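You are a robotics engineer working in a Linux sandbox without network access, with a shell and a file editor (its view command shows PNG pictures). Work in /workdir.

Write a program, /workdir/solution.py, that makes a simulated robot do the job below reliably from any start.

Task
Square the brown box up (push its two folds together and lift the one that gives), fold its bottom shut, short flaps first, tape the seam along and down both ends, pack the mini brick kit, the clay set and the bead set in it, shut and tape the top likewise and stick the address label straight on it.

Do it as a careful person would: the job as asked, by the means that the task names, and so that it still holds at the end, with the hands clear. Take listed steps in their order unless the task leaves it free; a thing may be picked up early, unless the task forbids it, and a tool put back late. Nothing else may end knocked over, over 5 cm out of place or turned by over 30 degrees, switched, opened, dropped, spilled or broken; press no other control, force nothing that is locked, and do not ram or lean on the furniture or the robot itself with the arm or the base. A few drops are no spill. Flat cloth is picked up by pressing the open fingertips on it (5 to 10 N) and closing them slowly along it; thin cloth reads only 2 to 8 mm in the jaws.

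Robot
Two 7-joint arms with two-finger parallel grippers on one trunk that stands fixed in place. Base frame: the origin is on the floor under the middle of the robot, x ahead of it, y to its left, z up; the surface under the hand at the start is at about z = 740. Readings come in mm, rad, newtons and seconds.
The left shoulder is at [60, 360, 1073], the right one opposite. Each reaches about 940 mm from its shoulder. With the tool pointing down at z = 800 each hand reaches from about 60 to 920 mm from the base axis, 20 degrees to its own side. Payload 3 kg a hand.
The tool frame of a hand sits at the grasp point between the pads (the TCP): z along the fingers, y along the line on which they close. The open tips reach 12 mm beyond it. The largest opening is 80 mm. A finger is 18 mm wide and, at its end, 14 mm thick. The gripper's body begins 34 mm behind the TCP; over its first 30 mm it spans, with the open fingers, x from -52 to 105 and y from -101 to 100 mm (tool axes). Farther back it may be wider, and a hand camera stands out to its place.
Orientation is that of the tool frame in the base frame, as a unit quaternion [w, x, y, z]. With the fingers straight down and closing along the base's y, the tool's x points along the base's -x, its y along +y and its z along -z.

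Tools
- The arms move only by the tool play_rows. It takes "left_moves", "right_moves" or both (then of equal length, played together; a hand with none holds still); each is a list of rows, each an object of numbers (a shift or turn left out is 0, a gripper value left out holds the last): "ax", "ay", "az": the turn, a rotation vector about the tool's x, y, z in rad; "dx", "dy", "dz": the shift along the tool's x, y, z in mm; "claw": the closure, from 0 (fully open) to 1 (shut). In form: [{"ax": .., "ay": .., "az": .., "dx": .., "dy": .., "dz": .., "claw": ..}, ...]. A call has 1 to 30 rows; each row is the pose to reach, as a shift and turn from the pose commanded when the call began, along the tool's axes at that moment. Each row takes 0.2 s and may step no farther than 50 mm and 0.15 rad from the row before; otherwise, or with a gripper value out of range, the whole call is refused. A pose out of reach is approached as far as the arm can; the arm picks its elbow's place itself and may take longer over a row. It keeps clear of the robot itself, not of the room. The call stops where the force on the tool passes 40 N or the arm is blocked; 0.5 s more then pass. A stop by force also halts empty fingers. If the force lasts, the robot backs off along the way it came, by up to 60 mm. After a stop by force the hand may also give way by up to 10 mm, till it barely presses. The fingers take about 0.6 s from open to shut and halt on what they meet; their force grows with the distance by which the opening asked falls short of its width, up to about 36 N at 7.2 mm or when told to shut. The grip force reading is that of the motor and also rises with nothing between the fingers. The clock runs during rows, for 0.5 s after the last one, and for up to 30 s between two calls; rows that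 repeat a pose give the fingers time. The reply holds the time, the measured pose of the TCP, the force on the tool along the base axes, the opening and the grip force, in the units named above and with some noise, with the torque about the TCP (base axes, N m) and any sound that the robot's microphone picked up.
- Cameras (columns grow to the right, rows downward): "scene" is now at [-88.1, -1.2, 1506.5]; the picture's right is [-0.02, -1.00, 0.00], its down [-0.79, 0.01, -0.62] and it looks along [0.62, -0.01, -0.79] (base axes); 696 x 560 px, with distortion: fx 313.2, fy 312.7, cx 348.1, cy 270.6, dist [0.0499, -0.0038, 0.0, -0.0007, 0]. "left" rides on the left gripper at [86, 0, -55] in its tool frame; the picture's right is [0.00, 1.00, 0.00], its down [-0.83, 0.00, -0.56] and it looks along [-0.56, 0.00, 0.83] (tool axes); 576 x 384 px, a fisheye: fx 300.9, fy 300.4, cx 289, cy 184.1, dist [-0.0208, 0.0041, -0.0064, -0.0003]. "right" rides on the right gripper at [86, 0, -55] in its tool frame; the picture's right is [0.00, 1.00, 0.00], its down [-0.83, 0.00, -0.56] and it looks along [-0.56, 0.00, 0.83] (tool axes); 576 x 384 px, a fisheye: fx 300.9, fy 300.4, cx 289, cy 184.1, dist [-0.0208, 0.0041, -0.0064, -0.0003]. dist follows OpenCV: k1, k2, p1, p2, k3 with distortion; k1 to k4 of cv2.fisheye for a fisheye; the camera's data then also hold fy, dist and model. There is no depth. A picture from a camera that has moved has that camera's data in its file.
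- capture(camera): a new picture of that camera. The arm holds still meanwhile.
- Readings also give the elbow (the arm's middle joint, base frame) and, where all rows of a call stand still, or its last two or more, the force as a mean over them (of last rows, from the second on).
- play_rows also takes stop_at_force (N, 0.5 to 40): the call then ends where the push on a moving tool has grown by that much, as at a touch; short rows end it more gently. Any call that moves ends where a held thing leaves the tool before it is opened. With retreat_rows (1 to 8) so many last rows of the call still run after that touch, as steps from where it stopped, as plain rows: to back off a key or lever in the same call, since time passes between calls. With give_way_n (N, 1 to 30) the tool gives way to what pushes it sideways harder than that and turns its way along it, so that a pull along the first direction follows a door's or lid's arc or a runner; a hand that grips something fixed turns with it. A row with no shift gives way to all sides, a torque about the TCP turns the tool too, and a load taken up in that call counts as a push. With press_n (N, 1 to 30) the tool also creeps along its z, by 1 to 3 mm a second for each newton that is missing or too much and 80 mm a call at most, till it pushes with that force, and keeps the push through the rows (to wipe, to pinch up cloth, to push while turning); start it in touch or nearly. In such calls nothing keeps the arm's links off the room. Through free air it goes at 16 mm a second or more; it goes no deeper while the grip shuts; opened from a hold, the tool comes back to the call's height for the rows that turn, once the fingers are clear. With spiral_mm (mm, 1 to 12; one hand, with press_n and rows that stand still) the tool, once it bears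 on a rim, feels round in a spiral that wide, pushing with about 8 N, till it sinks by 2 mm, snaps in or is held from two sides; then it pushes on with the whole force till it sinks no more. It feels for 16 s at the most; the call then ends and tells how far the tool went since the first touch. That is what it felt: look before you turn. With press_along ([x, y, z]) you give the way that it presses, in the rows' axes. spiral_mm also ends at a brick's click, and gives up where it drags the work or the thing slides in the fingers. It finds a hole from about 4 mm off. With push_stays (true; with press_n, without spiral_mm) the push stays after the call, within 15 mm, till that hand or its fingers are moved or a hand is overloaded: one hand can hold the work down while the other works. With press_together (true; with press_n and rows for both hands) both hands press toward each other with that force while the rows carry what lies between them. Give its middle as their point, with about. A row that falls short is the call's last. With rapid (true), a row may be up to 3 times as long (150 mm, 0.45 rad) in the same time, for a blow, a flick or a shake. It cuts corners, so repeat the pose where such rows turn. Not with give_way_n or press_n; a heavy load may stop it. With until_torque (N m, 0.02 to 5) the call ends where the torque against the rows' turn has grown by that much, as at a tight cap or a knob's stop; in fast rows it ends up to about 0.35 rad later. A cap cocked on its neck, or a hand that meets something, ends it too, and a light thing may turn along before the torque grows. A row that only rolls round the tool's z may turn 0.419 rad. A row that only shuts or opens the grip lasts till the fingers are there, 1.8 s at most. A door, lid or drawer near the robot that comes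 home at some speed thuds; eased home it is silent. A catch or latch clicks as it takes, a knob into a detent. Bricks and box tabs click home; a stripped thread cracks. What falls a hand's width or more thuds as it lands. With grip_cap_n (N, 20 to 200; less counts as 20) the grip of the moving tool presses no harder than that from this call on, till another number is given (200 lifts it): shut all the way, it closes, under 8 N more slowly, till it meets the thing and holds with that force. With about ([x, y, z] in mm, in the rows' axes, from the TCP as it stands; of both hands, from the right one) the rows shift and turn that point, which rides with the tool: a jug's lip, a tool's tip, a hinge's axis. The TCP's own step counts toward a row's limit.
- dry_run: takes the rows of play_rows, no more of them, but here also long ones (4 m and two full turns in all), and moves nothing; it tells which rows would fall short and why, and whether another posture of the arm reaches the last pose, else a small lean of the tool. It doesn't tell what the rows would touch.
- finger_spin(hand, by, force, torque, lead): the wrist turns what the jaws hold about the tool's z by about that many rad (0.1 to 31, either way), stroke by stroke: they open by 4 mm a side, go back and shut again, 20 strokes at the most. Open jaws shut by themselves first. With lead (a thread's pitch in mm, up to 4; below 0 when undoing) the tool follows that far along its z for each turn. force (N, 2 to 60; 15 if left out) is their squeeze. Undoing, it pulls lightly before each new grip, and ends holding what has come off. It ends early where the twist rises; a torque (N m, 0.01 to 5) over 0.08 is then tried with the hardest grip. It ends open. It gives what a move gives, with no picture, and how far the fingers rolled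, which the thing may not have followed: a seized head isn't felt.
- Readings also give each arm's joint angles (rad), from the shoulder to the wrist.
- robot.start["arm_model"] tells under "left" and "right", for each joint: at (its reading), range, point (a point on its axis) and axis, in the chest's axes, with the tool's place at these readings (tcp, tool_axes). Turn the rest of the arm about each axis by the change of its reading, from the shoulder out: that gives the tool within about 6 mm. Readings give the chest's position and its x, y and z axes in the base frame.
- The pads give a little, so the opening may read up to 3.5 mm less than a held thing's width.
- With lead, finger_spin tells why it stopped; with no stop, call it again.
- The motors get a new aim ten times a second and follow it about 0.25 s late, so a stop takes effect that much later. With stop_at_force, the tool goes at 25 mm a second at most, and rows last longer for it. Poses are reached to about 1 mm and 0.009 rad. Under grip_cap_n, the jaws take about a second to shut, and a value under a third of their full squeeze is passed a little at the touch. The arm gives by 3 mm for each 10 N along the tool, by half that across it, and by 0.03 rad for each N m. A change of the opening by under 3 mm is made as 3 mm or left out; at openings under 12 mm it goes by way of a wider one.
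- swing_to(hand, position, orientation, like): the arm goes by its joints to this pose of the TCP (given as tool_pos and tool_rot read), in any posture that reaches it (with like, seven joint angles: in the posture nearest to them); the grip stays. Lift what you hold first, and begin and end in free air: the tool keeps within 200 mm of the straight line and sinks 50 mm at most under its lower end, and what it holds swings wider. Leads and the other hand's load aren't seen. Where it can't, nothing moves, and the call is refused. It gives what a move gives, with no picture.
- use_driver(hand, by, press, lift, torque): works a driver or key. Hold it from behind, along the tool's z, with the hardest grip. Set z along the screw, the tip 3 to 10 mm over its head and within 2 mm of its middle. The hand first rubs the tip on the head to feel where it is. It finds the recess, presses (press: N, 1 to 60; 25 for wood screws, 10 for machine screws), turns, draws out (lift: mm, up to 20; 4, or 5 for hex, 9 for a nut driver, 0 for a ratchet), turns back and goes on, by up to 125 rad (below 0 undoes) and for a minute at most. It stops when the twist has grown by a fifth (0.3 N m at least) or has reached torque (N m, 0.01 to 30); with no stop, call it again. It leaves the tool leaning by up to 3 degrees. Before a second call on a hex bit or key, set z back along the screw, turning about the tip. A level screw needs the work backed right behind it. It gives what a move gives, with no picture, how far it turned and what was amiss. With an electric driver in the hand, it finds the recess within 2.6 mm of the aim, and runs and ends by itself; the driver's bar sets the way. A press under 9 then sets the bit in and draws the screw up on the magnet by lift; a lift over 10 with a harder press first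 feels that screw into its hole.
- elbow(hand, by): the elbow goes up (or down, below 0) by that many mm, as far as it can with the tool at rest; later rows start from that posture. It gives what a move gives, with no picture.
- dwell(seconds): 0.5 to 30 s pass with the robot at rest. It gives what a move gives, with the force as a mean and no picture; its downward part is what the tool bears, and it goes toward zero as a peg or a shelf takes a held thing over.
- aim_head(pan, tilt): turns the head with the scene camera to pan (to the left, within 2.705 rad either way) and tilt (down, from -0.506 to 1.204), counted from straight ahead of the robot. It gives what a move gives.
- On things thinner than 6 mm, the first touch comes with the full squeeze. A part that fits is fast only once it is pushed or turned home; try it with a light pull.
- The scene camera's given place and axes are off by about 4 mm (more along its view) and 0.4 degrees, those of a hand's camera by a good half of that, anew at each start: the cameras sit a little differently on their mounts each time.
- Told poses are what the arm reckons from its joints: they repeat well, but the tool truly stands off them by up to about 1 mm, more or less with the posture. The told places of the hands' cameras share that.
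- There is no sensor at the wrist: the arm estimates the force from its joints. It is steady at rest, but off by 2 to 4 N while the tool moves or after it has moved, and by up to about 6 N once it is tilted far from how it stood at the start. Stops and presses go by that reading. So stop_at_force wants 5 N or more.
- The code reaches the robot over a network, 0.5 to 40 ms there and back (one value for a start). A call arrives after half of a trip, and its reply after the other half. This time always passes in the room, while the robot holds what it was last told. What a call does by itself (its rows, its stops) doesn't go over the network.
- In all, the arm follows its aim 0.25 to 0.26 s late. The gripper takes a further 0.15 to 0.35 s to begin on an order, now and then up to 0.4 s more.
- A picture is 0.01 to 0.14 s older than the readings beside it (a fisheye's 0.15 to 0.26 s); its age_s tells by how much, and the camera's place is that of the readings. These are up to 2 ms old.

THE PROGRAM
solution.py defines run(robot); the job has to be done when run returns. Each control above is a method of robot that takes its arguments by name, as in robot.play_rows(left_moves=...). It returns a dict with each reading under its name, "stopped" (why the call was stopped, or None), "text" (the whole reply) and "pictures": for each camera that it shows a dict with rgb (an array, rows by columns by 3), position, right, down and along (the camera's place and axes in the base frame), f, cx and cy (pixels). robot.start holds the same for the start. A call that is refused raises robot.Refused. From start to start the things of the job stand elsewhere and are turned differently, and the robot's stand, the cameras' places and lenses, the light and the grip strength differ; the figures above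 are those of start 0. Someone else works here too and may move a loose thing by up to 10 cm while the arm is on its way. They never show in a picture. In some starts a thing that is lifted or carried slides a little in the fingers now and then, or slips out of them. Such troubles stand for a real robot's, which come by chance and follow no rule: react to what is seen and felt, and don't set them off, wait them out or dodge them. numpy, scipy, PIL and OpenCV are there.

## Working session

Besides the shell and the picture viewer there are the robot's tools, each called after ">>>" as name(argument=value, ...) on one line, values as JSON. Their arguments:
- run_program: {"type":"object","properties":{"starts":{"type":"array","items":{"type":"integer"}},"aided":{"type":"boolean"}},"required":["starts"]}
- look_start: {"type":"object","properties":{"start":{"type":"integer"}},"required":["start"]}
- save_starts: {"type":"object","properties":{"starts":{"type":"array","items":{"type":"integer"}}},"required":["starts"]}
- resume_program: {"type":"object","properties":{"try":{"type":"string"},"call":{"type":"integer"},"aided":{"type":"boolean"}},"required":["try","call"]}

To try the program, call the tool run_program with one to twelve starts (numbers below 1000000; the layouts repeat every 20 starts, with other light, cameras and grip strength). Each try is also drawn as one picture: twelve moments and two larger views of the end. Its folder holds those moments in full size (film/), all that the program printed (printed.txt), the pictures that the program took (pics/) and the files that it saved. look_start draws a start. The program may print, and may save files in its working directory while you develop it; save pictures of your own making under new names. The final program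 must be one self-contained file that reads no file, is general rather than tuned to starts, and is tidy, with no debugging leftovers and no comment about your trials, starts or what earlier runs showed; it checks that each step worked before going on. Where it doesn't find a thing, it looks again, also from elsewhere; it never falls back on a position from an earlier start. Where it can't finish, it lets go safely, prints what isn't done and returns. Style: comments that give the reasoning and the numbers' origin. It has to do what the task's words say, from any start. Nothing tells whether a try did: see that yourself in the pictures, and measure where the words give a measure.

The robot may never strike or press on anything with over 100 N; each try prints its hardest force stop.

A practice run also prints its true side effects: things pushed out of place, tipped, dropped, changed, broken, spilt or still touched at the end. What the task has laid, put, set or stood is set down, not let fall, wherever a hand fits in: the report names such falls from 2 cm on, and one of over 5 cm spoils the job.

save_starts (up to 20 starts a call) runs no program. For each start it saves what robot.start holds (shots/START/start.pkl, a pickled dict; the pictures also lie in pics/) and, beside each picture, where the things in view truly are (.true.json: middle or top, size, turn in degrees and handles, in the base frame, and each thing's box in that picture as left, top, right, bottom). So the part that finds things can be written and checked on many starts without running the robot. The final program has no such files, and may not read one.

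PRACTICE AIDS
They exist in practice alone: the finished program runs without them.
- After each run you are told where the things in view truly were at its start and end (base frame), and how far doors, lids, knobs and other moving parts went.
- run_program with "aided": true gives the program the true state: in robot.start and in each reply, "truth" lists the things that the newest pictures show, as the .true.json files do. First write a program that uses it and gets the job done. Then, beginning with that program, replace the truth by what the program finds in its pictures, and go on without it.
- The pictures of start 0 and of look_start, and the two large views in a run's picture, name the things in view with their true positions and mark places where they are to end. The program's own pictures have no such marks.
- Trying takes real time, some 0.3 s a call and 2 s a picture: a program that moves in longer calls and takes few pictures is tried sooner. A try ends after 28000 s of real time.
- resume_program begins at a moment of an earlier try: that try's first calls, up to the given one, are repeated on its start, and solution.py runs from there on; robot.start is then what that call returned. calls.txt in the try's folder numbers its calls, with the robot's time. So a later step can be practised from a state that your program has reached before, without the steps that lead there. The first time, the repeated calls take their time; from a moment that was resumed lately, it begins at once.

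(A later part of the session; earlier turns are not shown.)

```bash
cd /workdir; cat src/7_*
```

```text
# ---------------------------------------------------------------------------------- the plan
def sweep(paths, opening=60):
    """The points that the hands pass through on {hand: [pose, ...]}, as far as they are low enough to meet anything."""
    points = np.vstack([swept(path, hand_points(opening)) for path in paths.values()])
    return points[points[:, 2] < TABLE + 285]


class Planner:
    """Chooses where on the table each stage is done, by the room there and by what the arms can do."""

    ROOM = 5      # the least distance planned from anything; the cameras err by 2 to 3 mm
    EASY = 0.12   # rad from the joints' limits that is good enough

    def __init__(self, rig, edge, gun, fixed, loose):
        self.rig, self.edge, self.gun, self.fixed, self.loose = rig, edge, gun, fixed, loose

    def inside(self, point):
        """How far a point lies in from the table's near edge."""
        return (vec(point[0], point[1], TABLE) - self.edge[0]) @ self.edge[1]

    def ease(self, *stages):
        """The ease of the hardest of these paths; the rest are not played once one is hopeless."""
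        worst = 0.5
        for paths in stages:
            worst = min(worst, self.rig.choices(paths)[0][0])
            if worst < 0:
                break
        return worst

    def pick(self, options, points, stages):
        """The first option that has room and is easy, else the easiest.  Those with sets in the way come later."""
        fixed, loose = Obstacles(self.fixed), Obstacles(self.loose)

        def roomy():
            later = []
            for rank, option in enumerate(options):
                while later and later[0][0] < rank - 40:
                    yield later.pop(0)[1]
                swept_points = points(option)
                if swept_points[:, 2].min() > TABLE - 3 and fixed.room(swept_points) > self.ROOM:
                    if loose.room(swept_points) > self.ROOM:
                        yield option
                    else:
                        later.append((rank, option))
            yield from (option for _, option in later)

        best = (0.0, None)
        for tried, option in enumerate(itertools.islice(roomy(), 90)):
            best = max(best, (self.ease(*stages(option)), option), key=lambda pair: pair[0])
            if best[0] >= (self.EASY if tried < 14 else self.EASY / 2):
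                break
        if best[1] is None:
            raise Trouble("there is no place on the table where the arms can do the next step")
        return best[1]

    @staticmethod
    def slide_points(place, goal):
        return np.vstack([edge_points(placed([FLAT], place + (goal - place) * share)) for share in (0.3, 0.6, 1)])

    @staticmethod
    def flat_points(place):
        return np.vstack([sweep(squaring(place), 48), edge_points(placed([FLAT], place)), sweep(first_hold(place), 30)])

    def flat_place(self, place):
        """Where the box can be squared: where it lies, or the shortest slide away."""
        shifts = sorted(itertools.product(range(-75, 76, 15), range(-90, 91, 15), range(-32, 33, 8)),
                        key=lambda s: math.hypot(s[0], s[1], 3 * s[2]))
        fixed = Obstacles(self.fixed)
        places = (place + shift for shift in shifts if not any(shift)
                  or self.inside(place + shift) > 110 and fixed.room(self.slide_points(place, place + shift)) > 3)
        return self.pick(places, self.flat_points, lambda place: [squaring(place), first_hold(place)])

    def work_stages(self, box):
        """The hands' paths for shutting and taping a box where it stands."""
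        box = box.with_flaps(0, -87 * (box.tilt == 0))
        return [shutting(box, self.gun.place), both(short_flaps(box, SHORT_TRACK))] + [both(splay(box))] * box.splayed

    def work_points(self, box):
        (tape, flaps), *others = self.work_stages(box)
        splayed = box.with_flaps(0, -87 * (box.tilt == 0)).parts()
        return np.vstack([sweep({"left": tape["left"], "right": tape["right"][-11:]}), *map(sweep, [flaps, *others]),
                          edge_points(splayed[:1] + splayed[5:])])

    @staticmethod
    def carry_points(carry):
        goal = edge_points(carry.goal.parts())
        return np.vstack([sweep(carry.whole(), 30), goal[goal[:, 2] > TABLE]])

    def places(self, best, xs, ys, yaws):
        """Places on a grid, the nearest to `best` first; the box's seam has to be well over the table."""
        grid = [vec(*place) for place in itertools.product(xs, ys, yaws) if self.inside(place) > 88]
        return sorted(grid, key=lambda place: norm((place - best) * (1, 0.5, 4)))

    def work_places(self):
        """The right arm gets its wrist round the gun only near the robot, with the box turned toward it."""
        return self.places((430, -180, 68), range(400, 501, 10), range(-300, -59, 30), (54, 61, 68, 75))

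    def to_bottom_work(self, box):
        """The carry that stands the lying box on its top flaps, where its bottom can be shut and taped."""
        def points(carry):
            return np.vstack([self.carry_points(carry), self.work_points(carry.goal), sweep(both(back(carry).arrive()), 30)])

        def back(carry):
            return Carry(carry.goal, carry.goal.moved(carry.goal.place, 90), 65)

        return self.pick((Carry(box, box.moved(place, 180), roll) for place in self.work_places() for roll in (-25, -10)), points,
                         lambda carry: [both(back(carry).arrive()), carry.whole(), *self.work_stages(carry.goal)])

    def to_side(self, box):
        """The carry that lays it down again, squarely before the robot, where the next grip is easy."""
        def onward(carry):
            return Carry(carry.goal, carry.goal.moved(carry.goal.place, 0), 65)

        places = self.places((490, -170, 90), range(380, 581, 20), range(-320, -59, 20), (80, 90, 100, 110))
        return self.pick((Carry(box, box.moved(place, 90), 65) for place in places if self.inside(place) > 115),
                         lambda carry: np.vstack([self.carry_points(carry), self.carry_points(onward(carry))]),
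                         lambda carry: [carry.whole(), onward(carry).whole()])

    def to_upright(self, box):
        places = [box.place] + self.places(box.place, range(380, 581, 20), range(-320, -59, 20), (80, 90, 100, 110))
        return self.pick((Carry(box, box.moved(place, 0), roll) for place in places for roll in (65, 75)),
                         self.carry_points, lambda carry: [carry.whole()])

    def top_work(self, box):
        """Where the upright box can be packed, shut and taped."""
        return self.pick((box.moved(place) for place in self.work_places()), self.work_points, self.work_stages)

    def aside(self, thing, points):
        """The nearest place for a set that is clear of the points, with room for the fingers beside it."""
        others = Obstacles([other for other in self.fixed + self.loose if other is not thing])
        leftmost = max(other.place[1] for other in self.fixed + self.loose) + 40  # the table is known to reach so far
        spare = Thing(thing.name, thing.colour, thing.shape)
        for shift in sorted(itertools.product(range(-240, 241, 20), range(-240, 241, 20), (0, -30, 30, -60, 60, 90)), key=norm):
            spare.place = thing.place + shift
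            block = edge_points(placed(thing.shape, spare.place), 15)
            if min(map(self.inside, block)) > 0 and spare.place[1] < leftmost and others.room(block) > 12 \
                    and Obstacles([spare]).room(points) > 18 \
                    and all(set_grasp(thing, spare.place, end, others)[1] >= 5 for end in (1, -1)):
                return spare.place
        raise Trouble(f"there is no room to set the {thing.name} aside")
```

```bash
cd /workdir; head -c 29000 src/8_*
```

```text
# ---------------------------------------------------------------------------------- the job
GIVE = 0.62  # mm by which the two hands together give way to each newton between them


class Job:
    """The steps of the task.  Each looks again before it touches, and checks what it has done."""

    def __init__(self, robot):
        self.rig = Rig(robot)
        self.flat = FlatBox()
        self.sets = [set_of(name) for name in SETS]  # those that are not packed yet
        self.gun = Thing("tape gun", "red", GUN_RED, GUN_BODY)
        self.label, self.leaflet = Label(), Leaflet()
        self.box = self.edge = None
        self.gun_home = None  # where the gun belongs, while it is away from there
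        self.unloaded = {}  # each hand's force reading in free air
        self.held = {}      # for a hand that holds something: the pose in which it took that off the table

    @property
    def fixed(self):
        return [thing for thing in (self.gun, self.label, self.leaflet) if thing.place is not None]

    @property
    def plan(self):
        return Planner(self.rig, self.edge, self.gun, self.fixed, self.sets)

    # ------------------------------------------------------------------------------ looking
    def home(self, *hands, shift=(0, 0, 0)):
        self.rig.enter({hand: [shifted(HOME[hand], shift)] for hand in hands or HANDS}, claw=0)

    def search(self, things):
        """Looks for the things from above, and from other places till they are all found.  Gives the last views."""
        for shift in ((0, 0, 0), (-90, 70, 40), (90, -70, 40), (0, -260, 0), (0, 220, 0)):
            self.home(shift=shift)
            views = self.rig.look("scene", *HANDS)
            things = [thing for thing in things if not thing.find(views)]
            if not set(things) - {self.leaflet}:
                return views
        raise Trouble(f"the {things[0].name} was not found")

    def survey(self):
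        """Finds everything.  The far scene camera errs by up to 20 mm, so it is first made to agree with the hands'."""
        self.rig.call("aim_head", pan=-0.25, tilt=0.95)
        scene, *near = self.search([self.flat])
        places = [self.flat.place for views in ([scene], near) if self.flat.find(views)]
        if len(places) == 2:
            self.rig.shifts["scene"] = self.rig.shifts.get("scene", 0.0) + (places[1] - places[0]) * (1, 1, 0)
        self.edge = table_edge(self.search([self.flat, *self.sets, self.gun, self.label, self.leaflet])[0])

    def still_there(self, thing, *cameras):
        """Looks from close by.  Tells whether the thing is near enough to where it was for the hands to go on."""
        before = thing.place
        if not thing.find(self.rig.look(*cameras)):
            self.search([thing])
            return False
        return apart(thing.place, before) < 18

    def astride(self, thing, hand):
        """Whether the open fingers have come down on either side of a thing, and it was not moved at the last moment."""
        before = thing.place
        thing.find(self.rig.look(hand))
        moved, thing.place = apart(thing.place, before), before
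        return moved < 18 and self.rig.force(hand)[2] < 9

    def see_box(self, before=None, loose=5.0):
        """Measures the box from above, with a hand's camera on either side of it.  `before` is what to expect."""
        before = before or self.box
        for shift in ((0, 0, 0), (-60, 50, 50), (60, -50, 50)):
            self.rig.enter({hand: [shifted(vantage(before.place, hand), shift)] for hand in HANDS}, claw=0)
            views = self.rig.look("scene", *HANDS)
            box, match = before.refit(views, loose=loose)
            for dx, dy in sorted(itertools.product(range(-100, 101, 50), repeat=2), key=norm)[1:]:
                if match > 0.6:
                    break
                box, match = max((box, match), before.moved(before.place + (dx, dy, 0)).refit(views, 30, loose),
                                 key=lambda pair: pair[1])
            if match > 0.5:
                self.box = box
                return
        raise Trouble("the box does not stand as it should")

    def box_stayed(self):
        """A look from where the hands are.  That sees too little to measure by, but shows if the box was moved."""
        box, match = self.box.refit(self.rig.look("scene", *HANDS), 15)
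        return match > 0.4 and apart(box.place, self.box.place) < 14

    # ------------------------------------------------------------------------------ the sets
    def take(self, thing, onward):
        """Picks a set up with the hand that can also follow onward(grasp).  Gives the hand and its grasp."""
        width, height = SETS[thing.name][2:]
        for _ in range(5):
            others = Obstacles([other for other in self.sets + self.fixed if other is not thing])
            options = []
            for hand, end in itertools.product(HANDS, (1, -1)):
                grasp, room = set_grasp(thing, thing.place, end, others)
                pose = grasp_at(thing.place, grasp)
                path = [pose, raised(pose, 1010), *onward(grasp)]
                paths = alone(hand, path + [self.rig.overhead(hand, path[-1])])
                options.append((min(self.plan.ease(paths), 0.3) + min(room - 4, 0) / 10, hand, grasp, paths))
            _, hand, grasp, paths = max(options, key=lambda option: option[0])
            self.rig.enter(paths, claw=0)
            self.rig.go({hand: shifted(grasp_at(thing.place, grasp), Z * 75)})
            if not self.still_there(thing, "scene", hand):
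                continue
            pose = grasp_at(thing.place, grasp)
            with contextlib.suppress(Stopped):
                self.rig.go({hand: shifted(pose, Z * 32)}, claw=1 - (width + 14) / 80)
                self.rig.move({hand: [pose]}, stop_at_force=12)
                if self.astride(thing, hand):
                    self.rig.grip(hand, 1, 20)  # the full grip can crush a card carton
                    self.rig.go({hand: shifted(pose, Z * 30)}, 10)
                    if height - 6 < self.rig.opening(hand) < width + 6:  # after a fall it may lie on its side
                        self.held[hand] = pose
                        return hand, grasp
                    if self.rig.opening(hand) > 8:
                        self.rig.go({hand: pose}, 10)
                        self.let_go(hand, 14)
            self.rig.go({hand: shifted(pose, Z * 75)})
            self.search([thing])
        raise Trouble(f"the {thing.name} could not be picked up")

    def let_go(self, hand, room):
        """Opens the fingers by `room` mm."""
        self.rig.grip(hand, max(0, 1 - (self.rig.opening(hand) + room) / 80))
        self.held.pop(hand, None)

    def check_grip(self, hand, thing):
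        """Fingers that have lost their load shut all the way."""
        if self.rig.opening(hand) < 8:
            del self.held[hand]
            raise Trouble(f"the {thing.name} slipped out of the fingers")

    def set_down(self, hand, pose, room, over):
        """Carries what a hand holds at the height `over`, and lets go when the table bears it."""
        rig = self.rig
        way = [raised(rig.aim[hand], over), raised(pose, max(over, rig.aim[hand][0][2])), shifted(pose, Z * 24)]
        if rig.choices({hand: way}, staying=[hand])[0][0] < 0.03:
            way = [raised(pose, over), way[-1]]
            rig.enter({hand: way})
        rig.move({hand: way}, 35)
        rig.feel(lambda height: {hand: shifted(pose, Z * height)}, lambda: rig.force(hand)[2], 5,
                 (18, 14, 10, 7, 4, 2, 0, -2, -4))
        self.let_go(hand, room)
        rig.go({hand: shifted(pose, Z * 100)}, 30)

    def make_room(self, points):
        """Sets aside the sets that lie among the points."""
        for thing in self.sets:
            if Obstacles([thing]).room(points) < Planner.ROOM:
                place = self.plan.aside(thing, np.vstack([points, self.box_points()]))
                hand, grasp = self.take(thing, lambda grasp: [grasp_at(place, grasp)])
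                self.set_down(hand, grasp_at(place, grasp), 14, 875)
                thing.place = place

    def box_points(self):
        return edge_points(self.box.parts() if self.box else placed(self.flat.shape, self.flat.place), 20)

    def splay(self):
        rig = self.rig
        self.approach(lambda: both(splay(self.box)), 0.5)
        poses = splay(self.box)
        rig.move(both(poses[:3]), 25)
        rig.move(both(poses[3:]), 7)
        self.box = self.box.with_flaps(0, -87)

    def pack_set(self):
        rig, thing = self.rig, self.sets[0]
        self.see_box()

        def lowered(grasp, height):
            """The hand over the box, turned whichever way round is nearer to how it picks the set up."""
            return min((into_box(self.box, thing.name, grasp, end, height) for end in (1, -1)),
                       key=lambda pose: round(-pose[1][:, 0] @ grasp_at(thing.place, grasp)[1][:, 0], 1))

        hand, grasp = self.take(thing, lambda grasp: [lowered(grasp, 190), lowered(grasp, 0)])

        def over(height):
            return {hand: lowered(grasp, height)}

        try:
            rig.move({hand: [raised(rig.aim[hand], 1010), raised(over(0)[hand], 1010)]}, 35)
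            rig.go(over(75), 25)
            self.check_grip(hand, thing)
            rig.go(over(21), 15)
            rig.feel(over, lambda: rig.force(hand)[2], 5, (17, 13, 9, 6, 3, 1, -1, -3, -5))
            self.let_go(hand, 9)
        except Trouble:  # a set that slips out over the box may well have fallen into its place
            rig.call("dwell", seconds=1)
            if rig.opening(hand) > 8:
                raise
            self.held.pop(hand, None)
            rig.move({hand: [raised(rig.aim[hand], 1010), raised(over(0)[hand], 1010)]})
        rig.go(over(110), 25)
        if not self.box.holds(thing, rig.look(hand)):
            raise Trouble(f"the {thing.name} is not seen in the box")
        self.sets.remove(thing)

    # ------------------------------------------------------------------------------ squaring
    def slide(self, goal):
        """Slides the flat box under the fingertips of both hands."""
        rig, place = self.rig, self.flat.place
        rig.enter(both([on_flat(place, 100), on_flat(place, 0), on_flat(goal, 0)]), claw=0.2)
        rig.go(on_flat(place, 100))
        if not self.still_there(self.flat, "scene", *HANDS):
            return
        place = self.flat.place
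        rig.go(on_flat(place, 12), 30)
        height = rig.feel(lambda height: on_flat(place, height), lambda: min(rig.force(hand)[2] for hand in HANDS),
                          7, np.arange(6, -9, -1.5))
        if height is not None:
            rig.move(both([on_flat(place + (goal - place) * share, height) for share in (0.25, 0.5, 0.75, 1)]), 8)
            self.flat.place = goal
        rig.go(on_flat(self.flat.place, 100), 25)
        self.still_there(self.flat, "scene", *HANDS)

    def reach_folds(self):
        """Brings the hands over the two folds, after making room for them."""
        for _ in range(6):
            place = self.plan.flat_place(self.flat.place)
            self.make_room(np.vstack([Planner.flat_points(place), Planner.slide_points(self.flat.place, place)]))
            if norm(place - self.flat.place) > 1:
                self.slide(place)
                continue
            self.rig.enter(squaring(place), claw=0.4)
            self.rig.go(folds(place, squeeze=-16, height=100))
            if self.still_there(self.flat, "scene", *HANDS):
                return
        raise Trouble("there is no room to square the box")

    def squeeze(self, u):
        """The force with which the hands press toward each other."""
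        return (self.rig.force("left") - self.rig.force("right")) @ u / 2

    def open_up(self):
        """Pushes the folds together and lifts the right one, till the box stands open."""
        rig, place = self.rig, self.flat.place
        u, level = heading(place[2]), 0.0

        def hands(angle, overlap, height=0.0):
            return folds(place, angle, overlap, level + height)

        # The crease is only 3.5 mm over the table, so the table's own height is felt first.
        rig.move(both([hands(FLAT_ANGLE, -20, height) for height in (25, 6)]), 25)
        rig.feel(lambda height: {"left": hands(FLAT_ANGLE, -20, height)["left"]}, lambda: rig.force("left")[2], 5,
                 np.arange(2.5, -6, -1.5))
        level = rig.pose("left")[0][2] + 0.8 - hands(FLAT_ANGLE, -20)["left"][0][2]
        for force in (24, 30, 33):
            rig.go(hands(FLAT_ANGLE, -16), 3)
            free = self.squeeze(u)
            overlap = rig.feel(lambda overlap: hands(FLAT_ANGLE, overlap), lambda: self.squeeze(u), 8, np.arange(-2, 21, 3.0))
            if overlap is None:
                raise Trouble("the hands did not meet the box's folds")
            touch = overlap - GIVE * (self.squeeze(u) - free)
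            rig.go(hands(7, touch + GIVE * 10), 6)
            rig.go(hands(7, touch + GIVE * force), 4)  # the walls part at 13 to 24 N
            rig.move(both([hands(14, touch + GIVE * 17), hands(21, touch + GIVE * 10)]), 7)
            # A box that has only tilted is 6 mm longer than one that has opened, which adds 10 N.
            if self.squeeze(u) - free < 15:
                break
            rig.move(both([hands(7, touch + 3), hands(FLAT_ANGLE, touch + 3, 2)]), 8)
        else:
            raise Trouble("the box's folds did not give")
        rig.move(both([hands(angle, touch + np.interp(angle, (21, 45), (6, 1.5))) for angle in range(25, 91, 5)]), 10)

    def set_creases(self):
        """Shears the box well past square, so that its creases spring back to square and no farther."""
        rig, box = self.rig, opened(self.flat.place)
        rig.go({"right": overfold(box, -8)[0]}, 8)
        sunk = rig.feel(lambda sunk: {"right": overfold(box, sunk)[0]}, lambda: rig.force("right")[2], 8, np.arange(-4, 19, 2.0))
        rig.move({"left": stepping_back(rig.aim["left"], box)}, 35)
        rig.move({"right": overfold(box, sunk or 0)}, 7)
        rig.call("dwell", seconds=6)
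        way = overfold(box)
        rig.move({"right": way[::-1]}, 9)
        rig.move({"right": [shifted(way[0], Z * 10 - box.u * 12), shifted(way[0], Z * 130 - box.u * 30)]}, 25)
        self.see_box(box)

    # ------------------------------------------------------------------------------ turning the box
    def approach(self, paths, claw, prepare=tuple):
        """Brings the hands to the start of paths(), and again if the box is then seen to have been moved.

        prepare() may put hands over that start beforehand, in postures of its choice; it gives their names.
        """
        for last in (False, True):
            planned = paths()
            self.make_room(sweep(planned))
            staying = prepare()
            self.rig.enter(planned, claw, [hand for hand in HANDS if hand not in staying], staying)
            self.rig.go({hand: path[0] for hand, path in planned.items()})
            if last or self.box_stayed():
                return
            self.see_box()

    def carry(self, planned):
        """Takes the box by its end walls and sets it down as planned."""
        rig = self.rig

        def renewed():
            return Carry(self.box, planned.goal, planned.roll)

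        self.make_room(Planner.carry_points(planned))
        self.approach(lambda: renewed().whole(), Carry.CLAW)
        carry = renewed()
        rig.move(both(carry.arrive()), 25)
        gap = rig.feel(lambda gap: carry.hands(0, gap), lambda: self.squeeze(carry.box.u), 8, np.arange(4, -12, -1.5))
        if gap is None:
            raise Trouble("the hands did not meet the box's ends")
        way = carry.travel(gap)
        try:
            rig.go(way[0], 20)
            rig.move(both(way), 25)
        except Stopped:  # a fall would knock the box out of square, so it goes back the way it came
            done = np.argmin([norm(poses["left"][1] - rig.aim["left"][1]) for poses in way[:-1]])
            rig.move(both(way[done::-1] + [carry.hands(0, gap, 12)]), 15)
            self.land(carry, 0, gap)
            raise
        self.land(carry, 1, gap)
        self.box = self.box.moved(carry.goal.place, carry.goal.tilt)
        self.see_box()

    def land(self, carry, share, gap):
        """Lowers the box till the table bears it, and lets go."""
        rig = self.rig
        rise = rig.feel(lambda rise: carry.hands(share, gap, rise), lambda: sum(rig.force(hand)[2] for hand in HANDS),
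                        6, np.arange(6, -9, -2.0))
        rise = (rise or 0) + 1
        rig.move(both([carry.hands(share, 3, rise), carry.hands(share, 12, rise)]), 4)
        rig.move(both(carry.leave(share)[1:]), 30)

    def turn_bottom_up(self):
        self.carry(self.plan.to_bottom_work(self.box))

    def lay_down(self):
        self.carry(self.plan.to_side(self.box))

    def stand_up(self):
        self.carry(self.plan.to_upright(self.box))

    def bring_near(self):
        """Draws the upright box to its work place by one flap."""
        rig, goal = self.rig, self.plan.top_work(self.box)

        def way(hand, end):
            boxes = [self.box.moved(self.box.place + (goal.place - self.box.place) * share) for share in np.linspace(0, 1, 5)]
            return alone(hand, [pinch_flap(self.box, hand, end, 70)] + [pinch_flap(box, hand, end) for box in boxes])

        hand, end = max(itertools.product(HANDS, (1, -1)), key=lambda grip: self.plan.ease(way(*grip)))
        self.make_room(self.plan.work_points(goal))
        self.approach(lambda: way(hand, end), 0.3)
        path = way(hand, end)[hand]
        rig.move({hand: path[:2]}, 20)
        rig.grip(hand, 1)
        rig.move({hand: path[2:]}, 10)
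        rig.grip(hand, 0.5)
        rig.go({hand: shifted(path[-1], Z * 70)}, 25)
        self.box = self.box.moved(goal.place)
        self.see_box()

    # ------------------------------------------------------------------------------ the flaps
    def fold_short_flaps(self):
        """Folds both short flaps in as far as there is room under them, so that they stay down."""
        rig, empty = self.rig, self.box.tilt == 180
        if not empty:
            self.see_box()
        track = SHORT_TRACK + (DEEP_TRACK if empty else [(34, -16)])
        self.approach(lambda: both(short_flaps(self.box, track)), 0)
        poses = short_flaps(self.box, track)
        rig.move(both(poses[:2]), 25)
        rig.move(both(poses[2:]), 6)
        rig.call("dwell", seconds=1.5)
        rig.move(both(poses[:6:-1] + short_flaps(self.box, [(35, 0), (35, 60)])), 12)
        self.box.flaps[self.box.upper][:2] = 95 if empty else 67

    def hold_down(self, hand, pose, force, first=-3.0):
        """Lowers a hand toward pose(0) till it presses with that force.  It has to get there, within 5 mm."""
        rig, depth = self.rig, first
        while depth < 12:
            rig.go({hand: pose(depth)})
            missing = force - (rig.force(hand)[2] - self.unloaded[hand])
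            if missing < 1.5:
                break
            depth += np.clip(0.25 * missing, 1, 2.5)  # the arm gives by about 0.25 mm a newton
        if abs(rig.pose(hand)[0][2] - pose(0)[0][2]) > 5:
            raise Trouble("the flaps do not lie flat")
        return depth

    def unload(self, *hands):
        """Notes what the hands' force readings are in free air."""
        self.unloaded.update({hand: self.rig.force(hand)[2] for hand in hands})

    def press_far_flap(self):
        self.hold_down("right", lambda depth: far_flap(self.box, [(46, 14 - depth)])[0], 16, 6)

    def fold_long_flaps(self):
        rig = self.rig

        def left_first():
            """The left arm keeps its posture till the tape is on, so it chooses first."""
            rig.untangle(["right"])
            rig.enter(shutting(self.box, self.gun.place), 0, hands=["left"])
            return ["left"]

        self.see_box()
        self.approach(lambda: long_flaps(self.box), {"left": 0, "right": 0.7}, left_first)
        left, right = long_flaps(self.box).values()
        if self.box.splayed:
            count = len(SCOOP_TRACK) + 1
            rig.go({"left": left[1]}, 8)
            rig.move({"right": right[:3]}, 30)
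            self.unload("right")
            rig.move({"right": right[3:count]}, 8)
            self.press_far_flap()
            rig.move({"left": left[count:count + 3]}, 25)
            self.unload("left")
            self.take_over(left[count + 3:])
        else:
            count = len(LONG_TRACK)
            rig.move({"left": left[:2], "right": right[:2]}, 25)
            self.unload(*HANDS)
            rig.move({"left": left[2:count], "right": right[2:count]}, 6)
            self.press_far_flap()
            self.take_over(left[count:])

    def take_over(self, way):
        """The left hand brings the near flap down and takes the far one over from the right hand."""
        rig, box = self.rig, self.box
        rig.move({"left": way}, 8)
        depth = self.hold_down("left", lambda depth: near_flap(box, 90, depth), 15)
        rig.go({"right": shifted(rig.aim["right"], Z * 45 + box.v * 25)}, 12)
        self.hold_down("left", lambda depth: near_flap(box, 90, depth), 19, depth)
        box.flaps[box.upper] = 90
        # The box may have crept meanwhile, and tape takes only within about 15 mm of the seam.
        rig.enter({"right": [shifted(vantage(box.place, "right"), (70, 110, 30))]}, 0.2)
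        seen, match = box.refit(rig.look("scene", "right"), spread=6.0, loose=0.5)
        if match > 0.5:
            self.box = seen

    # ------------------------------------------------------------------------------ taping
    def take_gun(self, paths, staying=()):
        """Grips the gun by its handle, in a posture from which the right arm can follow paths()."""
        rig = self.rig
        for _ in range(5):
            rig.enter(paths(), 0.2, [hand for hand in HANDS if hand not in staying], staying)
            rig.go({"right": grasp_at(self.gun.place, (GUN_GRIP + Z * 110, lean(X)))})
            before = self.gun.place
            if not self.gun.find(rig.look("right")):
                rig.rise(["right"])
                self.gun.find(rig.look("right", "scene"))
                continue
            if apart(self.gun.place, before) > 18:
                continue
            pose = grasp_at(self.gun.place, GUN_GRASP)
            with contextlib.suppress(Stopped):
                rig.go({"right": shifted(pose, Z * 45)})
                rig.move({"right": [pose]}, stop_at_force=12)
                rig.grip("right", 1)
                if abs(rig.opening("right") - 22) < 4:
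                    self.gun_home = self.gun.place if self.gun_home is None else self.gun_home
                    self.held["right"] = grasp_at(self.gun_home, GUN_GRASP)
                    return
                rig.grip("right", 0.2)
        raise Trouble("the tape gun could not be picked up")

    def fetch_gun(self):
        self.take_gun(lambda: taping(self.box, self.gun.place), ["left"])

    def roller(self, along, up, facing, pitch, depth):
        """The gun's roller on the point (along, up) of a face, the hand aimed `depth` mm past it.

        `facing` is the way the face looks: 0 toward +u, 90 up, 180 toward -u.
        """
        normal = self.box.u * cosd(facing) + Z * sind(facing)
        return {"right": shifted(gun_pose(self.box, along, up, pitch), normal * (ROLLER_RADIUS - depth))}

    def gun_load(self):
        """Force and torque on the gun hand, each in units of its reading's scatter (1.3 N, 0.12 N m), and its opening."""
        return np.r_[self.rig.force("right") / 1.3, self.rig.torque("right") / 0.12, self.rig.opening("right")]

    def roller_push(self, facing):
        """The push on the roller that best explains the change in force and torque.

        A weak grip is prised open by 4 N across the gun and then pushes no harder, so opening counts as push too.
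        """
        normal, change = self.box.u * cosd(facing) + Z * sind(facing), self.gun_load() - self.rest
        lever = self.rig.aim["right"][1] @ GUN_GRASP[1].T @ (GUN_ROLLER - GUN_GRIP) / 1000
        per_newton = np.r_[normal / 1.3, np.cross(lever, normal) / 0.12]
        return change[:6] @ per_newton / (per_newton @ per_newton) + 2.5 * max(change[6] - 0.1, 0)

    def roll(self, stations, facing, start, force=7):
        """Feels for a face from the depth `start` on, then rolls through stations (along, up, pitch) with 7 N.

        The hand gives by 0.25 mm a newton, and by 1.1 mm more when the push is across the 190 mm long gun.
        """
        rig, depth = self.rig, start

        def give(pitch):
            return 0.25 + 1.1 * cosd(pitch + facing - 80) ** 2

        along, up, pitch = stations[0]
        for _ in range(14):
            rig.go(self.roller(along, up, facing, pitch, depth), 9)
            if self.roller_push(facing) > 5:
                break
            depth += max(1.2, 2 * give(pitch))
        else:
            raise Trouble("the tape gun did not meet the box")
        touch = depth - give(pitch) * self.roller_push(facing)
        for along, up, pitch in stations:
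            depth = touch + force * give(pitch)
            rig.go(self.roller(along, up, facing, pitch, depth), 9)
            touch += np.clip((force - self.roller_push(facing)) * give(pitch) * 0.5, -2, 1.2)
        return touch

    def start_tape(self):
        """Lays the tape up the first end and far enough along the seam to hold the flaps."""
        rig = self.rig
        way = {hand: path[2:] for hand, path in taping(self.box, self.gun.place).items()}
        rig.go({"right": way["right"][0]}, 25)
        rig.enter(way, hands=["right"], staying=["left"])
        rig.go({"right": way["right"][1]}, 40)
        rig.move(both([self.roller(-HALF_LONG, -LEG, 0, 92, depth) for depth in (-30, -10)]), 25)
        self.check_grip("right", self.gun)
        self.rest, rig.sounds = self.gun_load(), ""
        touch = self.roll([(-HALF_LONG, up, 92) for up in np.linspace(-LEG, -4, 5)], 0, -6)
        if "rip" not in rig.sounds:  # tape rips off the roll only where it takes
            rig.go(self.roller(-HALF_LONG, -4, 0, 92, -30), 15)
            raise Trouble("the tape did not take on the box's end")
        # Pressed round the corner, the roller would catch on the ends of the long flaps.
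        rig.move(both([self.roller(-HALF_LONG, -3, 0, 92, touch)]
                      + [self.roller(touch - HALF_LONG, 0, facing, 92 - facing / 4, -1) for facing in (10, 35, 62, 90)]), 6)
        self.touch = self.roll([(along, 0, 68) for along in (-117, -110, -103, -96)], 90, -0.5, 10)

    def make_way(self):
        """The tape holds the flaps now, so the left hand moves off the seam and only keeps the box in place."""
        rig, box = self.rig, self.box
        rig.move({"left": [shifted(rig.aim["left"], Z * 16), beside_seam(box, 18), beside_seam(box, 8)]}, 12)
        self.unload("left")
        self.hold_down("left", lambda depth: beside_seam(box, -depth), 16)

    def finish_tape(self):
        rig = self.rig
        touch = self.roll([(along, 0, np.interp(along, (-96, 118), (68, 40))) for along in np.linspace(-96, 118, 13)],
                          90, self.touch + 2, 9)
        rig.move(both([self.roller(HALF_LONG, -touch, facing, 40 - (facing - 90) / 6, -depth)
                       for facing, depth in ((90, 0), (115, 1), (145, 3), (180, 4))] + [self.roller(HALF_LONG, -10, 180, 25, -4)]), 6)
        self.rest, rig.sounds = self.gun_load(), ""
        self.touch = self.roll([(HALF_LONG, up, 25) for up in np.linspace(-10, -LEG, 5)], 180, -2)

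    def cut_tape(self):
        """Tips the gun till its blade cuts.  Tape rips off the roll only while it takes, so that sound is the check."""
        rig, box = self.rig, self.box
        laid, rig.sounds = "rip" in rig.sounds, ""
        for pitch in range(30, 66, 5):
            rig.go(self.roller(HALF_LONG, -LEG, 180, pitch, self.touch + 4))
            if "snap" in rig.sounds or self.roller_push(180) > 12:
                break
        rig.go(self.roller(HALF_LONG, -LEG, 180, pitch, -40), 12)
        rig.go({"right": gun_pose(box, 180, 80, 55)}, 30)
        rig.go({"left": beside_seam(box, 60)}, 15)
        if not laid:
            raise Trouble("the tape did not take all the way")

    def return_gun(self):
        """Puts the gun back where it was taken from, also when it has fallen on the way."""
        if self.gun_home is None:
            return
        home = grasp_at(self.gun_home, GUN_GRASP)
        if "right" not in self.held and apart(self.gun.place, self.gun_home) > 25:
            self.take_gun(lambda: alone("right", [grasp_at(self.gun.place, GUN_GRASP), raised(home, 900), home]))
        if "right" in self.held:
            self.check_grip("right", self.gun)
            self.set_down("right", home, 42, 900)
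    
```

```bash
cd /workdir; tail -c +29001 src/8_*
```

```text
        self.gun.place = self.gun_home
        self.gun_home = None

    # ------------------------------------------------------------------------------ the label
    def peel_label(self):
        """Takes the label off its feeder.  Gives the hand that holds it and the way round that hand is."""
        rig = self.rig
        self.see_box()
        for _ in range(5):
            hand, side = max(itertools.product(HANDS, (1, -1)), key=lambda grip: (grip[0] == "left") * 0.01 + min(
                self.plan.ease(alone(grip[0], peeling(self.label.place, grip[1]))), 0.1))
            way = peeling(self.label.place, side)
            rig.enter(alone(hand, way), 0.6)
            rig.go({hand: way[0]})
            if not self.still_there(self.label, hand):
                continue
            way = peeling(self.label.place, side)
            rig.move({hand: way[:4]}, 12)
            rig.grip(hand, 1)
            rig.move({hand: way[4:7]}, 8)
            rig.move({hand: way[7:]}, 25)
            if self.label.gone(rig.look(hand)):
                return hand, side
            rig.grip(hand, 0.6)
        raise Trouble("the label could not be taken off its feeder")

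    def stick_label(self):
        rig = self.rig
        hand, side = self.peel_label()
        way = laying(self.box, hand, side)
        rig.enter(alone(hand, way))
        rig.move({hand: way[:2]}, 30)
        rig.move({hand: way[2:8]}, 6)
        rig.call("dwell", seconds=1)
        rig.grip(hand, 0.9)
        rig.move({hand: way[8:]}, 5)

    def press_label(self):
        """Dabs the label on all over with 10 N.  A stroke would drag the box along."""
        rig, box = self.rig, self.box

        def way(hand, end):
            return alone(hand, [on_label(box, end, along, height) for along, height in ((0, 25), (-45, 0), (45, 0))])

        hand, end = max(itertools.product(HANDS, (1, -1)), key=lambda grip: self.plan.ease(way(*grip)))
        rig.enter(way(hand, end), 0.5)
        rig.move({hand: [on_label(box, end, 0, height) for height in (25, 6)]}, 25)
        self.unload(hand)
        depth = self.hold_down(hand, lambda depth: on_label(box, end, 0, -depth), 10)
        for claw, stops in ((0.5, (-24, -46, 24, 46)), (0.95, (38, 0, -38))):
            rig.go({hand: shifted(rig.aim[hand], Z * 10)}, 10)
            rig.grip(hand, claw)
            for along in stops:
                rig.move({hand: [raised(rig.aim[hand], box.top[2] + 20)]
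                          + [on_label(box, end, along, height) for height in (8, 4, 2, 0, -depth / 2, -depth, -depth)]}, 12)
        rig.go({hand: shifted(rig.aim[hand], Z * 40)}, 20)

    def check_label(self):
        self.see_box()
        box = self.box
        stuck = Thing("address label", "white", [self.label.shape[0] + Z * (2 * HALF_HIGH - FEEDER_HEIGHT)])
        stuck.place = goal = vec(*label_middle(box)[:2], box.place[2])
        if not stuck.find(self.rig.look("scene", *HANDS)) or norm((stuck.place - goal)[:2]) > 25:
            raise Trouble("the label is not seen in its place on the box")
        if abs(wrap(stuck.place[2] - goal[2], 180)) > 5:
            raise Trouble("the label is not straight")

    # ------------------------------------------------------------------------------ the whole
    def stages(self):
        """What has to be done, and the steps that do it.  A stage that fails is begun again."""
        tape = [self.fold_long_flaps, self.fetch_gun, self.start_tape, self.make_way, self.finish_tape, self.cut_tape]
        return [("find the things", [self.survey]),
                ("square the box up", [self.reach_folds, self.open_up, self.set_creases]),
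                ("turn its bottom up", [self.turn_bottom_up]),
                ("fold the bottom's short flaps", [self.fold_short_flaps]),
                ("shut and tape the bottom", tape), ("put the tape gun back", [self.return_gun]),
                ("lay the box down", [self.lay_down]), ("stand it up", [self.stand_up]),
                ("draw it near", [self.bring_near]), ("open its top wide", [self.splay]),
                *[(f"pack the {name}", [self.pack_set]) for name in SETS],
                ("fold the top's short flaps", [self.fold_short_flaps]),
                ("shut and tape the top", tape), ("put the tape gun back", [self.return_gun]),
                ("stick the label on", [self.stick_label]),
                ("press the label on", [self.press_label, self.check_label])]

    def clear_hands(self):
        """Lifts the hands off the work, puts back what they hold and opens them."""
        rig = self.rig
        for hand in HANDS:
            with contextlib.suppress(Trouble, rig.robot.Refused):
                rig.go({hand: shifted(rig.pose(hand), Z * 30)}, 10)
                rig.rise([hand])
                if hand in self.held and rig.opening(hand) > 8:
                    self.set_down(hand, self.held[hand], 14, 900)
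                self.let_go(hand, 80)

    def look_again(self):
        """After a failure nothing is taken to be where it was."""
        self.search([self.gun] + [self.flat] * (self.box is None))
        self.return_gun()
        if self.box:
            self.see_box(loose=25)
        self.search(self.sets)

    def work(self):
        stages = self.stages()
        for done, (what, steps) in enumerate(stages):
            for attempt in range(3):
                try:
                    if attempt:
                        self.look_again()
                    for step in steps:
                        step()
                    break
                except (Trouble, self.rig.robot.Refused) as trouble:
                    print(f"Could not {what}: {trouble}.")
                    self.clear_hands()
            else:
                print("Not done: " + "; ".join(what for what, _ in stages[done:]) + ".")
                return
        print("The box is packed, taped and labelled.")


def run(robot):
    Job(robot).work()
```

```bash
cd /workdir; sed -n 283,314p src/5_*; cat dev/build.py; cat dev/all.sh; cat dev/dbg.py; wc -l dev/t5.py; cat dev/harness.py 2>/dev/null | head -150
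```

```text
    """
    take = grasp_at(gun, GUN_GRASP)
    run = [gun_pose(box, *stop) for stop in (
        (-185, 110, 90), (-165, -LEG, 92), (-135, -LEG, 92), (-135, 0, 90), (-96, 12, 68), (-96, 12, 68), (123, 12, 40),
        (135, -10, 25), (135, -LEG, 25), (145, -LEG, 55), (180, 80, 55))]
    right = [raised(take, 1100)] * (len(lead) + 1) + [take, raised(take, run[0][0][2])] + run
    return {"left": [*lead] + [near_flap(box, 90)] * 8 + [beside_seam(box, 0)] * 6, "right": right}


def shutting(box, gun):
    """The left arm folds and holds the flaps in one posture; the right one has one for the flap and one for the gun."""
    flaps = long_flaps(box)
    return [taping(box, gun, flaps["left"]), flaps]


PINCH = 16  # mm of the label that go between the pads, of the 24 that stand out from the feeder


def edge_on(tip, toward, pitch, side):
    """A hand with one finger over the other, its tip at `tip`, that points `pitch` below a level direction."""
    z, x = toward * cosd(pitch) - Z * sind(pitch), side * np.cross(Z, toward)
    return put(tip, np.column_stack([x, np.cross(z, x), z]), 12 * Z)


def peeling(place, side):
    """The hand's way to the label's free end, and off the feeder with it.

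    It points 42 degrees down, which keeps its body off the table.  The fingertips come in from behind, rise as
    the label's end tips into the pads' plane (there they shut), and peel it up and toward its far end.
    """
    out = heading(place[2])
    tip = vec(place[0], place[1], TABLE + FEEDER_HEIGHT) + out * (LABEL_LENGTH / 2 - PINCH)
"""build.py [stop=K] [from=runs/NNN_startN:K] [extra=file] [final]"""
import sys,glob,pickle,base64,os
a=dict((x.split('=')+[''])[:2] for x in sys.argv[1:])
s='\n\n'.join(open(f).read().rstrip('\n')+'\n' for f in sorted(glob.glob('/workdir/src/[1-9]_*.py')))
if 'final' not in a:
    res=None
    if 'from' in a:
        d,k=a['from'].split(':'); d=d if d.startswith('runs') else 'runs/'+d
        m=pickle.load(open(f'/workdir/{d}/marks.pkl','rb'))[int(k)]; m=pickle.dumps({**pickle.loads(m),**({'k':int(a['k'])} if 'k' in a else {})}); res=base64.b64encode(m).decode(); print('resume',d,'call',pickle.loads(m)['n'])
    s+=open('/workdir/dev/harness.py').read()+f"RESUME={res!r}\nSTOP={a.get('stop',99)}\nRETRY={a.get('retry',1)}\n"
    if 'extra' in a: s+=open(a['extra']).read()
compile(s,'solution.py','exec'); open('/workdir/solution.py','w').write(s); os.system('date +%T')
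cd /workdir/dev; (OMP_NUM_THREADS=1 python dbg.py "range(0,20,2)" > /tmp/a.txt 2>&1 &  OMP_NUM_THREADS=1 python dbg.py "range(1,20,2)" > /tmp/b.txt 2>&1; wait); cat /tmp/a.txt /tmp/b.txt | sed 's/  */ /g; s/\[ /[/g' | cut -c1-330
src=open('/workdir/dev/t5.py').read().rsplit("if __name__",1)[0]
exec(src)
e0=Rig.enter
def enter(s,paths,claw=None,hands=HANDS,staying=()):
    try: return e0(s,paths,claw,hands,staying)
    except Trouble:
        paths=paths[0] if isinstance(paths,list) else paths; above={h for h in hands if h in paths}
        print('enter fail',{h:[p[0].round() for p in v][:6] for h,v in paths.items()},{h:(s.aim[h][0].round(),s.joints(h).round(1)) for h in HANDS})
        print([round(float(c[0]),2) for c in s.choices(paths,above,staying)[:5]],{h:[round(float(c[0]),2) for c in s.choices({h:paths[h]})[:1]] for h in paths})
        raise
Rig.enter=enter
if os.environ.get('E'):
    c0=Rig.choices
    def choices(s,paths,entering=(),staying=()):
        r=c0(s,paths,entering,staying); st=stack()
        if any(w in ' '.join(st) for w in os.environ['E'].split(',')) and (entering or staying): print('   ',st,list(entering),list(staying),round(r[0][0],2),r[0][1])
        return r
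    Rig.choices=choices
    p0=Planner.pick
    def pick(s,o,p,st):
        r=p0(s,o,p,st); print('   pick',stack(),[round(s.ease(x),2) for x in st(r)]); return r
    Planner.pick=pick
for n in eval(sys.argv[1]): mockrun(n)
35 dev/t5.py


# ================================================================================== DEV HARNESS
import pickle, base64, time, traceback, sys, builtins
np.set_printoptions(suppress=True, precision=1, linewidth=220)
LOG = open('log.txt', 'w')
def log(*a):
    LOG.write(' '.join(str(x) for x in a).replace('np.float64', '') + '\n'); LOG.flush()
class Proxy:
    def __init__(s, robot, n, T):
        s.r = robot; s.n = n; s.T = T; s.Refused = robot.Refused; s.start = dict(robot.start); s.note(s.start); s.clock = s.start.get('clock', 0); s.last = s.start
    def note(s, r):
        for t in r.get('truth') or []: s.T[t['name']] = t
    def __getattr__(s, name):
        f = getattr(s.r, name)
        def g(**k):
            fr = sys._getframe(1); where = []
            while fr:
                if fr.f_code.co_name not in ('call', 'g', '<lambda>', 'run', '<module>', 'move', 'go') and fr.f_locals.get('self').__class__.__name__ in ('Job', 'Rig'): where.append(fr.f_code.co_name)
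                fr = fr.f_back
            try: r = f(**k)
            except s.r.Refused as e:
                log('   REFUSED', name, e); raise
            s.n += 1
            for t in r.get('truth') or []:
                old = s.T.get(t['name'])
                if old and t['name'] in ('red tape gun', 'mini brick kit', 'clay set', 'bead set', 'label feeder', 'brown box'):
                    d = norm(np.subtract(t['centre'], old['centre'])); rr = r if 'left_tool_pos' in r else s.last
                    near = min(norm(np.subtract(rr[h + '_tool_pos'], old['centre'])) for h in HANDS)
                    if d > 15 and max(rr[h + '_finger_force'] for h in HANDS) < 4 and (t['name'] != 'brown box' or max(norm(rr[h + '_ft_force']) for h in HANDS) < 6 and where[:1] not in (['carry'], ['open_up'], ['set_creases'])):
                        log(f"   MOVED {t['name']} {old['centre']} -> {t['centre']} yaw {old['yaw']}->{t['yaw']} tilt {t.get('tilt')} hand at {near:.0f}")
            s.note(r)
            if name == 'play_rows' and 'left_joint angles' in s.last: record('rows', k, {h: (s.last[h + '_joint angles'], r[h + '_joint angles'], s.rig.aim[h]) for h in HANDS}, r['stopped'] or 'out of reach' in r['text'])
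            if name == 'dry_run':
                log(f'  #{s.n} dry', *k, r['text'][:330] if 'short' in r['text'] else 'ok'); return r
            if name == 'capture': log(f'  #{s.n} capture', k['camera']); return r
            s.clock = r['clock']; s.last = r
            o = f"  #{s.n} {r['clock']:.0f}s {where[0] if where else ''}{'' if name == 'play_rows' else ' ' + name}"
            for h in HANDS:
                if h + '_moves' in k or k.get('hand') == h or norm(r[h + '_ft_force']) > 6:
                    o += f" {h[0].upper()}{np.round(r[h + '_tool_pos']).astype(int)} F{np.round(r[h + '_ft_force']).astype(int)} w{r[h + '_grip_width']:.1f}"
                    if norm(r[h + '_wrist_torque']) > .45: o += f" T{np.array(r[h + '_wrist_torque'])}"
            for t in r.get('truth') or []:
                for h in HANDS:
                    if t['name'] in ('red tape gun', 'mini brick kit', 'clay set', 'bead set', 'address label') and r[h + '_finger_force'] > 4:
                        w, x, y, z = r[h + '_tool_rot']; d = (np.array(t['centre']) - r[h + '_tool_pos']) @ Rotation.from_quat([x, y, z, w]).as_matrix()
                        if norm(d) < 90: o += f" {t['name'][-3:]}@{np.round(d).astype(int)} y{t['yaw']:.0f} t{t.get('tilt', 0):.0f} g{r[h + '_finger_force']:.0f}"
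            (cl, rl), (cr, rr) = (s.arms[h].balls(np.array([r[h + '_joint angles']])) for h in HANDS); d = cdist(cl[0], cr[0]) - rl[:, None] - rr
            bad = r['stopped'] or 'out of reach' in r['text']
            if d.min() < 40 or bad: o += f" gap{d.min():.0f}{tuple(int(x) for x in np.unravel_index(d.argmin(), d.shape))}"
            if bad or name == 'swing_to': o += ''.join(f" q{h[0]}{np.array(r[h + '_joint angles'])}" for h in HANDS if bad or h == k['hand'])
            if r['stopped']: o += ' STOP ' + str(r['stopped'])
            for line in r['text'].splitlines():
                if line.startswith('heard') or 'out of reach' in line: o += ' | ' + line[:420]
            log(o + ' ' + s.brief())
            return r
        return g
    def brief(s):
        if 'brown box left wall' not in s.T: return ''
        T = s.T; o = f"box{np.round(T['brown box']['centre']).astype(int)} y{T['brown box']['yaw']:.0f} w{T['brown box left wall']['now']:.0f} "
        for end in ('bottom', 'top'):
            o += end[0] + ','.join(f"{T[k]['now']:.0f}" if k in T else '?' for k in (f'brown box {w} {end} flap' for w in ('left', 'right', 'back', 'front'))) + ' '
        o = o.replace('  ', ' ')
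        if o == getattr(s, 'said', None): return ''
        s.said = o; return o
    def box_place(s):
        T = s.T
        if not all(f'brown box {w} wall' in T for w in ('back',)): return None
        a, b = np.array(T['brown box']['centre']), np.array(T['brown box back wall']['centre'])
        return np.r_[(a + b) / 2, T['brown box']['yaw'], T['brown box']['tilt']]
TRUE_NAMES = {'brown box': 'brown box', 'brick kit': 'mini brick kit', 'tape gun': 'red tape gun', 'leaflet': 'box leaflet'}
def true_place(k, g):
    c = vec(*g['centre'][:2], g['yaw'])
    if k == 'brown box': c[:2] += 85 * heading(c[2])[:2]; c[2] += 180
    if k == 'box leaflet': c[2] += 90; c[:2] -= 92 * heading(c[2])[:2]
    if k == 'address label': c[2] += 270
    return c
RECORD = open('record.pkl', 'wb')
def record(*a): pickle.dump(a, RECORD); RECORD.flush()
def instrument(P):
    v0 = View.__init__
    def init(self, pic, balls, cast=None, shift=0.0):
        v0(self, pic, balls, cast, shift); self.n = P.n; record('view', P.n, {k: v for k, v in pic.items() if k != 'rgb'}, balls, cast, shift)
    View.__init__ = init
    f0 = Thing.find
    def find(self, views):
        record('find', self.name, self.place, [v.n for v in views], dict(P.T))
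        t = time.process_time(); ok = f0(self, views); k = TRUE_NAMES.get(self.name, self.name); o = f'  find {self.name}: {self.place if ok else "NO"} ({time.process_time() - t:.1f}s)'
        if ok and k in P.T:
            e = self.place - true_place(k, P.T[k]); e[2] = wrap(e[2], 180); o += f' err {e}'
        log(o); return ok
    Thing.find = find
    r0 = Box.refit
    def refit(self, views, *a, **k):
        record('refit', freeze(self), [v.n for v in views], a, k, dict(P.T))
        box, match = r0(self, views, *a, **k)
        log(f'  refit {self.place} -> {box.place} skew {box.skew:.1f} flaps {box.flaps.round()} match {match:.2f} true {P.box_place()}'); return box, match
    Box.refit = refit
def run(robot):
    state = pickle.loads(base64.b64decode(RESUME)) if RESUME else None
    P = Proxy(robot, state['n'] if state else 0, state['T'] if state else {})
    if state:
        P.start.update({k: v for k, v in state['last'].items() if k not in P.start}); P.start['arm_model'] = state['arm_model']
    job = Job(P); P.rig = job.rig; P.arms = job.rig.arms; instrument(P)
    if state:
        job.__dict__.update(thaw(state['job'])); job.rig.aim, job.rig.casts, job.rig.first = state['aim'], state['casts'], state['first']; job.rig.shifts = state.get('shifts', {})
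    first = state['k'] if state else 0; marks = {}; stages0 = job.stages; skip = [first]
    class Halt(BaseException): pass
    def mark(k):
        marks.setdefault(k, pickle.dumps(dict(k=k, n=P.n, T=P.T, job=freeze({a: b for a, b in job.__dict__.items() if a not in ('rig', 'stages', 'clear_hands')}), aim=job.rig.aim, casts=job.rig.casts, shifts=job.rig.shifts, first=job.rig.first,
                                     arm_model=P.start['arm_model'], last={a: b for a, b in P.last.items() if a not in ('pictures', 'truth')})))
        pickle.dump(marks, open('marks.pkl', 'wb'))
    def wrapped(k, step):
        def f():
            if k < skip[0]: return
            skip[0] = 0; t = time.process_time(); mark(k)
            if k >= STOP: raise Halt
            log(f'== {k} {step.__name__} (call {P.n}, {P.clock:.0f}s)')
            try: step()
            except Exception as e:
                log(traceback.format_exc()); builtins.print(f'[{k} {step.__name__} call {P.n}]', end=' ')
                if not RETRY: builtins.print(repr(e)); raise Halt
                raise
            log(f'   cpu {time.process_time() - t:.1f}')
        return f
    count = itertools.count()
    job.stages = lambda: [(what, [wrapped(next(count), step) for step in steps]) for what, steps in stages0()]
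    try: job.work(); mark(next(count))
    except Halt: pass
    except Exception: log(traceback.format_exc()); builtins.print(traceback.format_exc()[-400:])
    if 'after' in globals(): after(job, P)
    log(f'== end (call {P.n}, {P.clock:.0f}s)')
def freeze(o):
    if isinstance(o, dict): return {k: freeze(v) for k, v in o.items()}
    if isinstance(o, list): return [freeze(v) for v in o]
    if type(o).__name__ in ('Thing', 'Label', 'Leaflet', 'Box', 'FlatBox'): return {'__class__': type(o).__name__, **o.__dict__}
    return o
def thaw(o):
    if isinstance(o, list): return [thaw(v) for v in o]
    if isinstance(o, dict) and '__class__' in o:
        if o['__class__'] == 'Box': return Box(o['place'], o['tilt'], o['flaps'], o['skew'])
        n = o['name']
        t = FlatBox() if n == 'brown box' else Label() if o['__class__'] == 'Label' else Leaflet() if o['__class__'] == 'Leaflet' else set_of(n) if n in SETS else Thing(n, o['colour'], o['shape'], o['body'])
        t.place = o['place']; return t
    if isinstance(o, dict): return {k: thaw(v) for k, v in o.items()}
    return o
```

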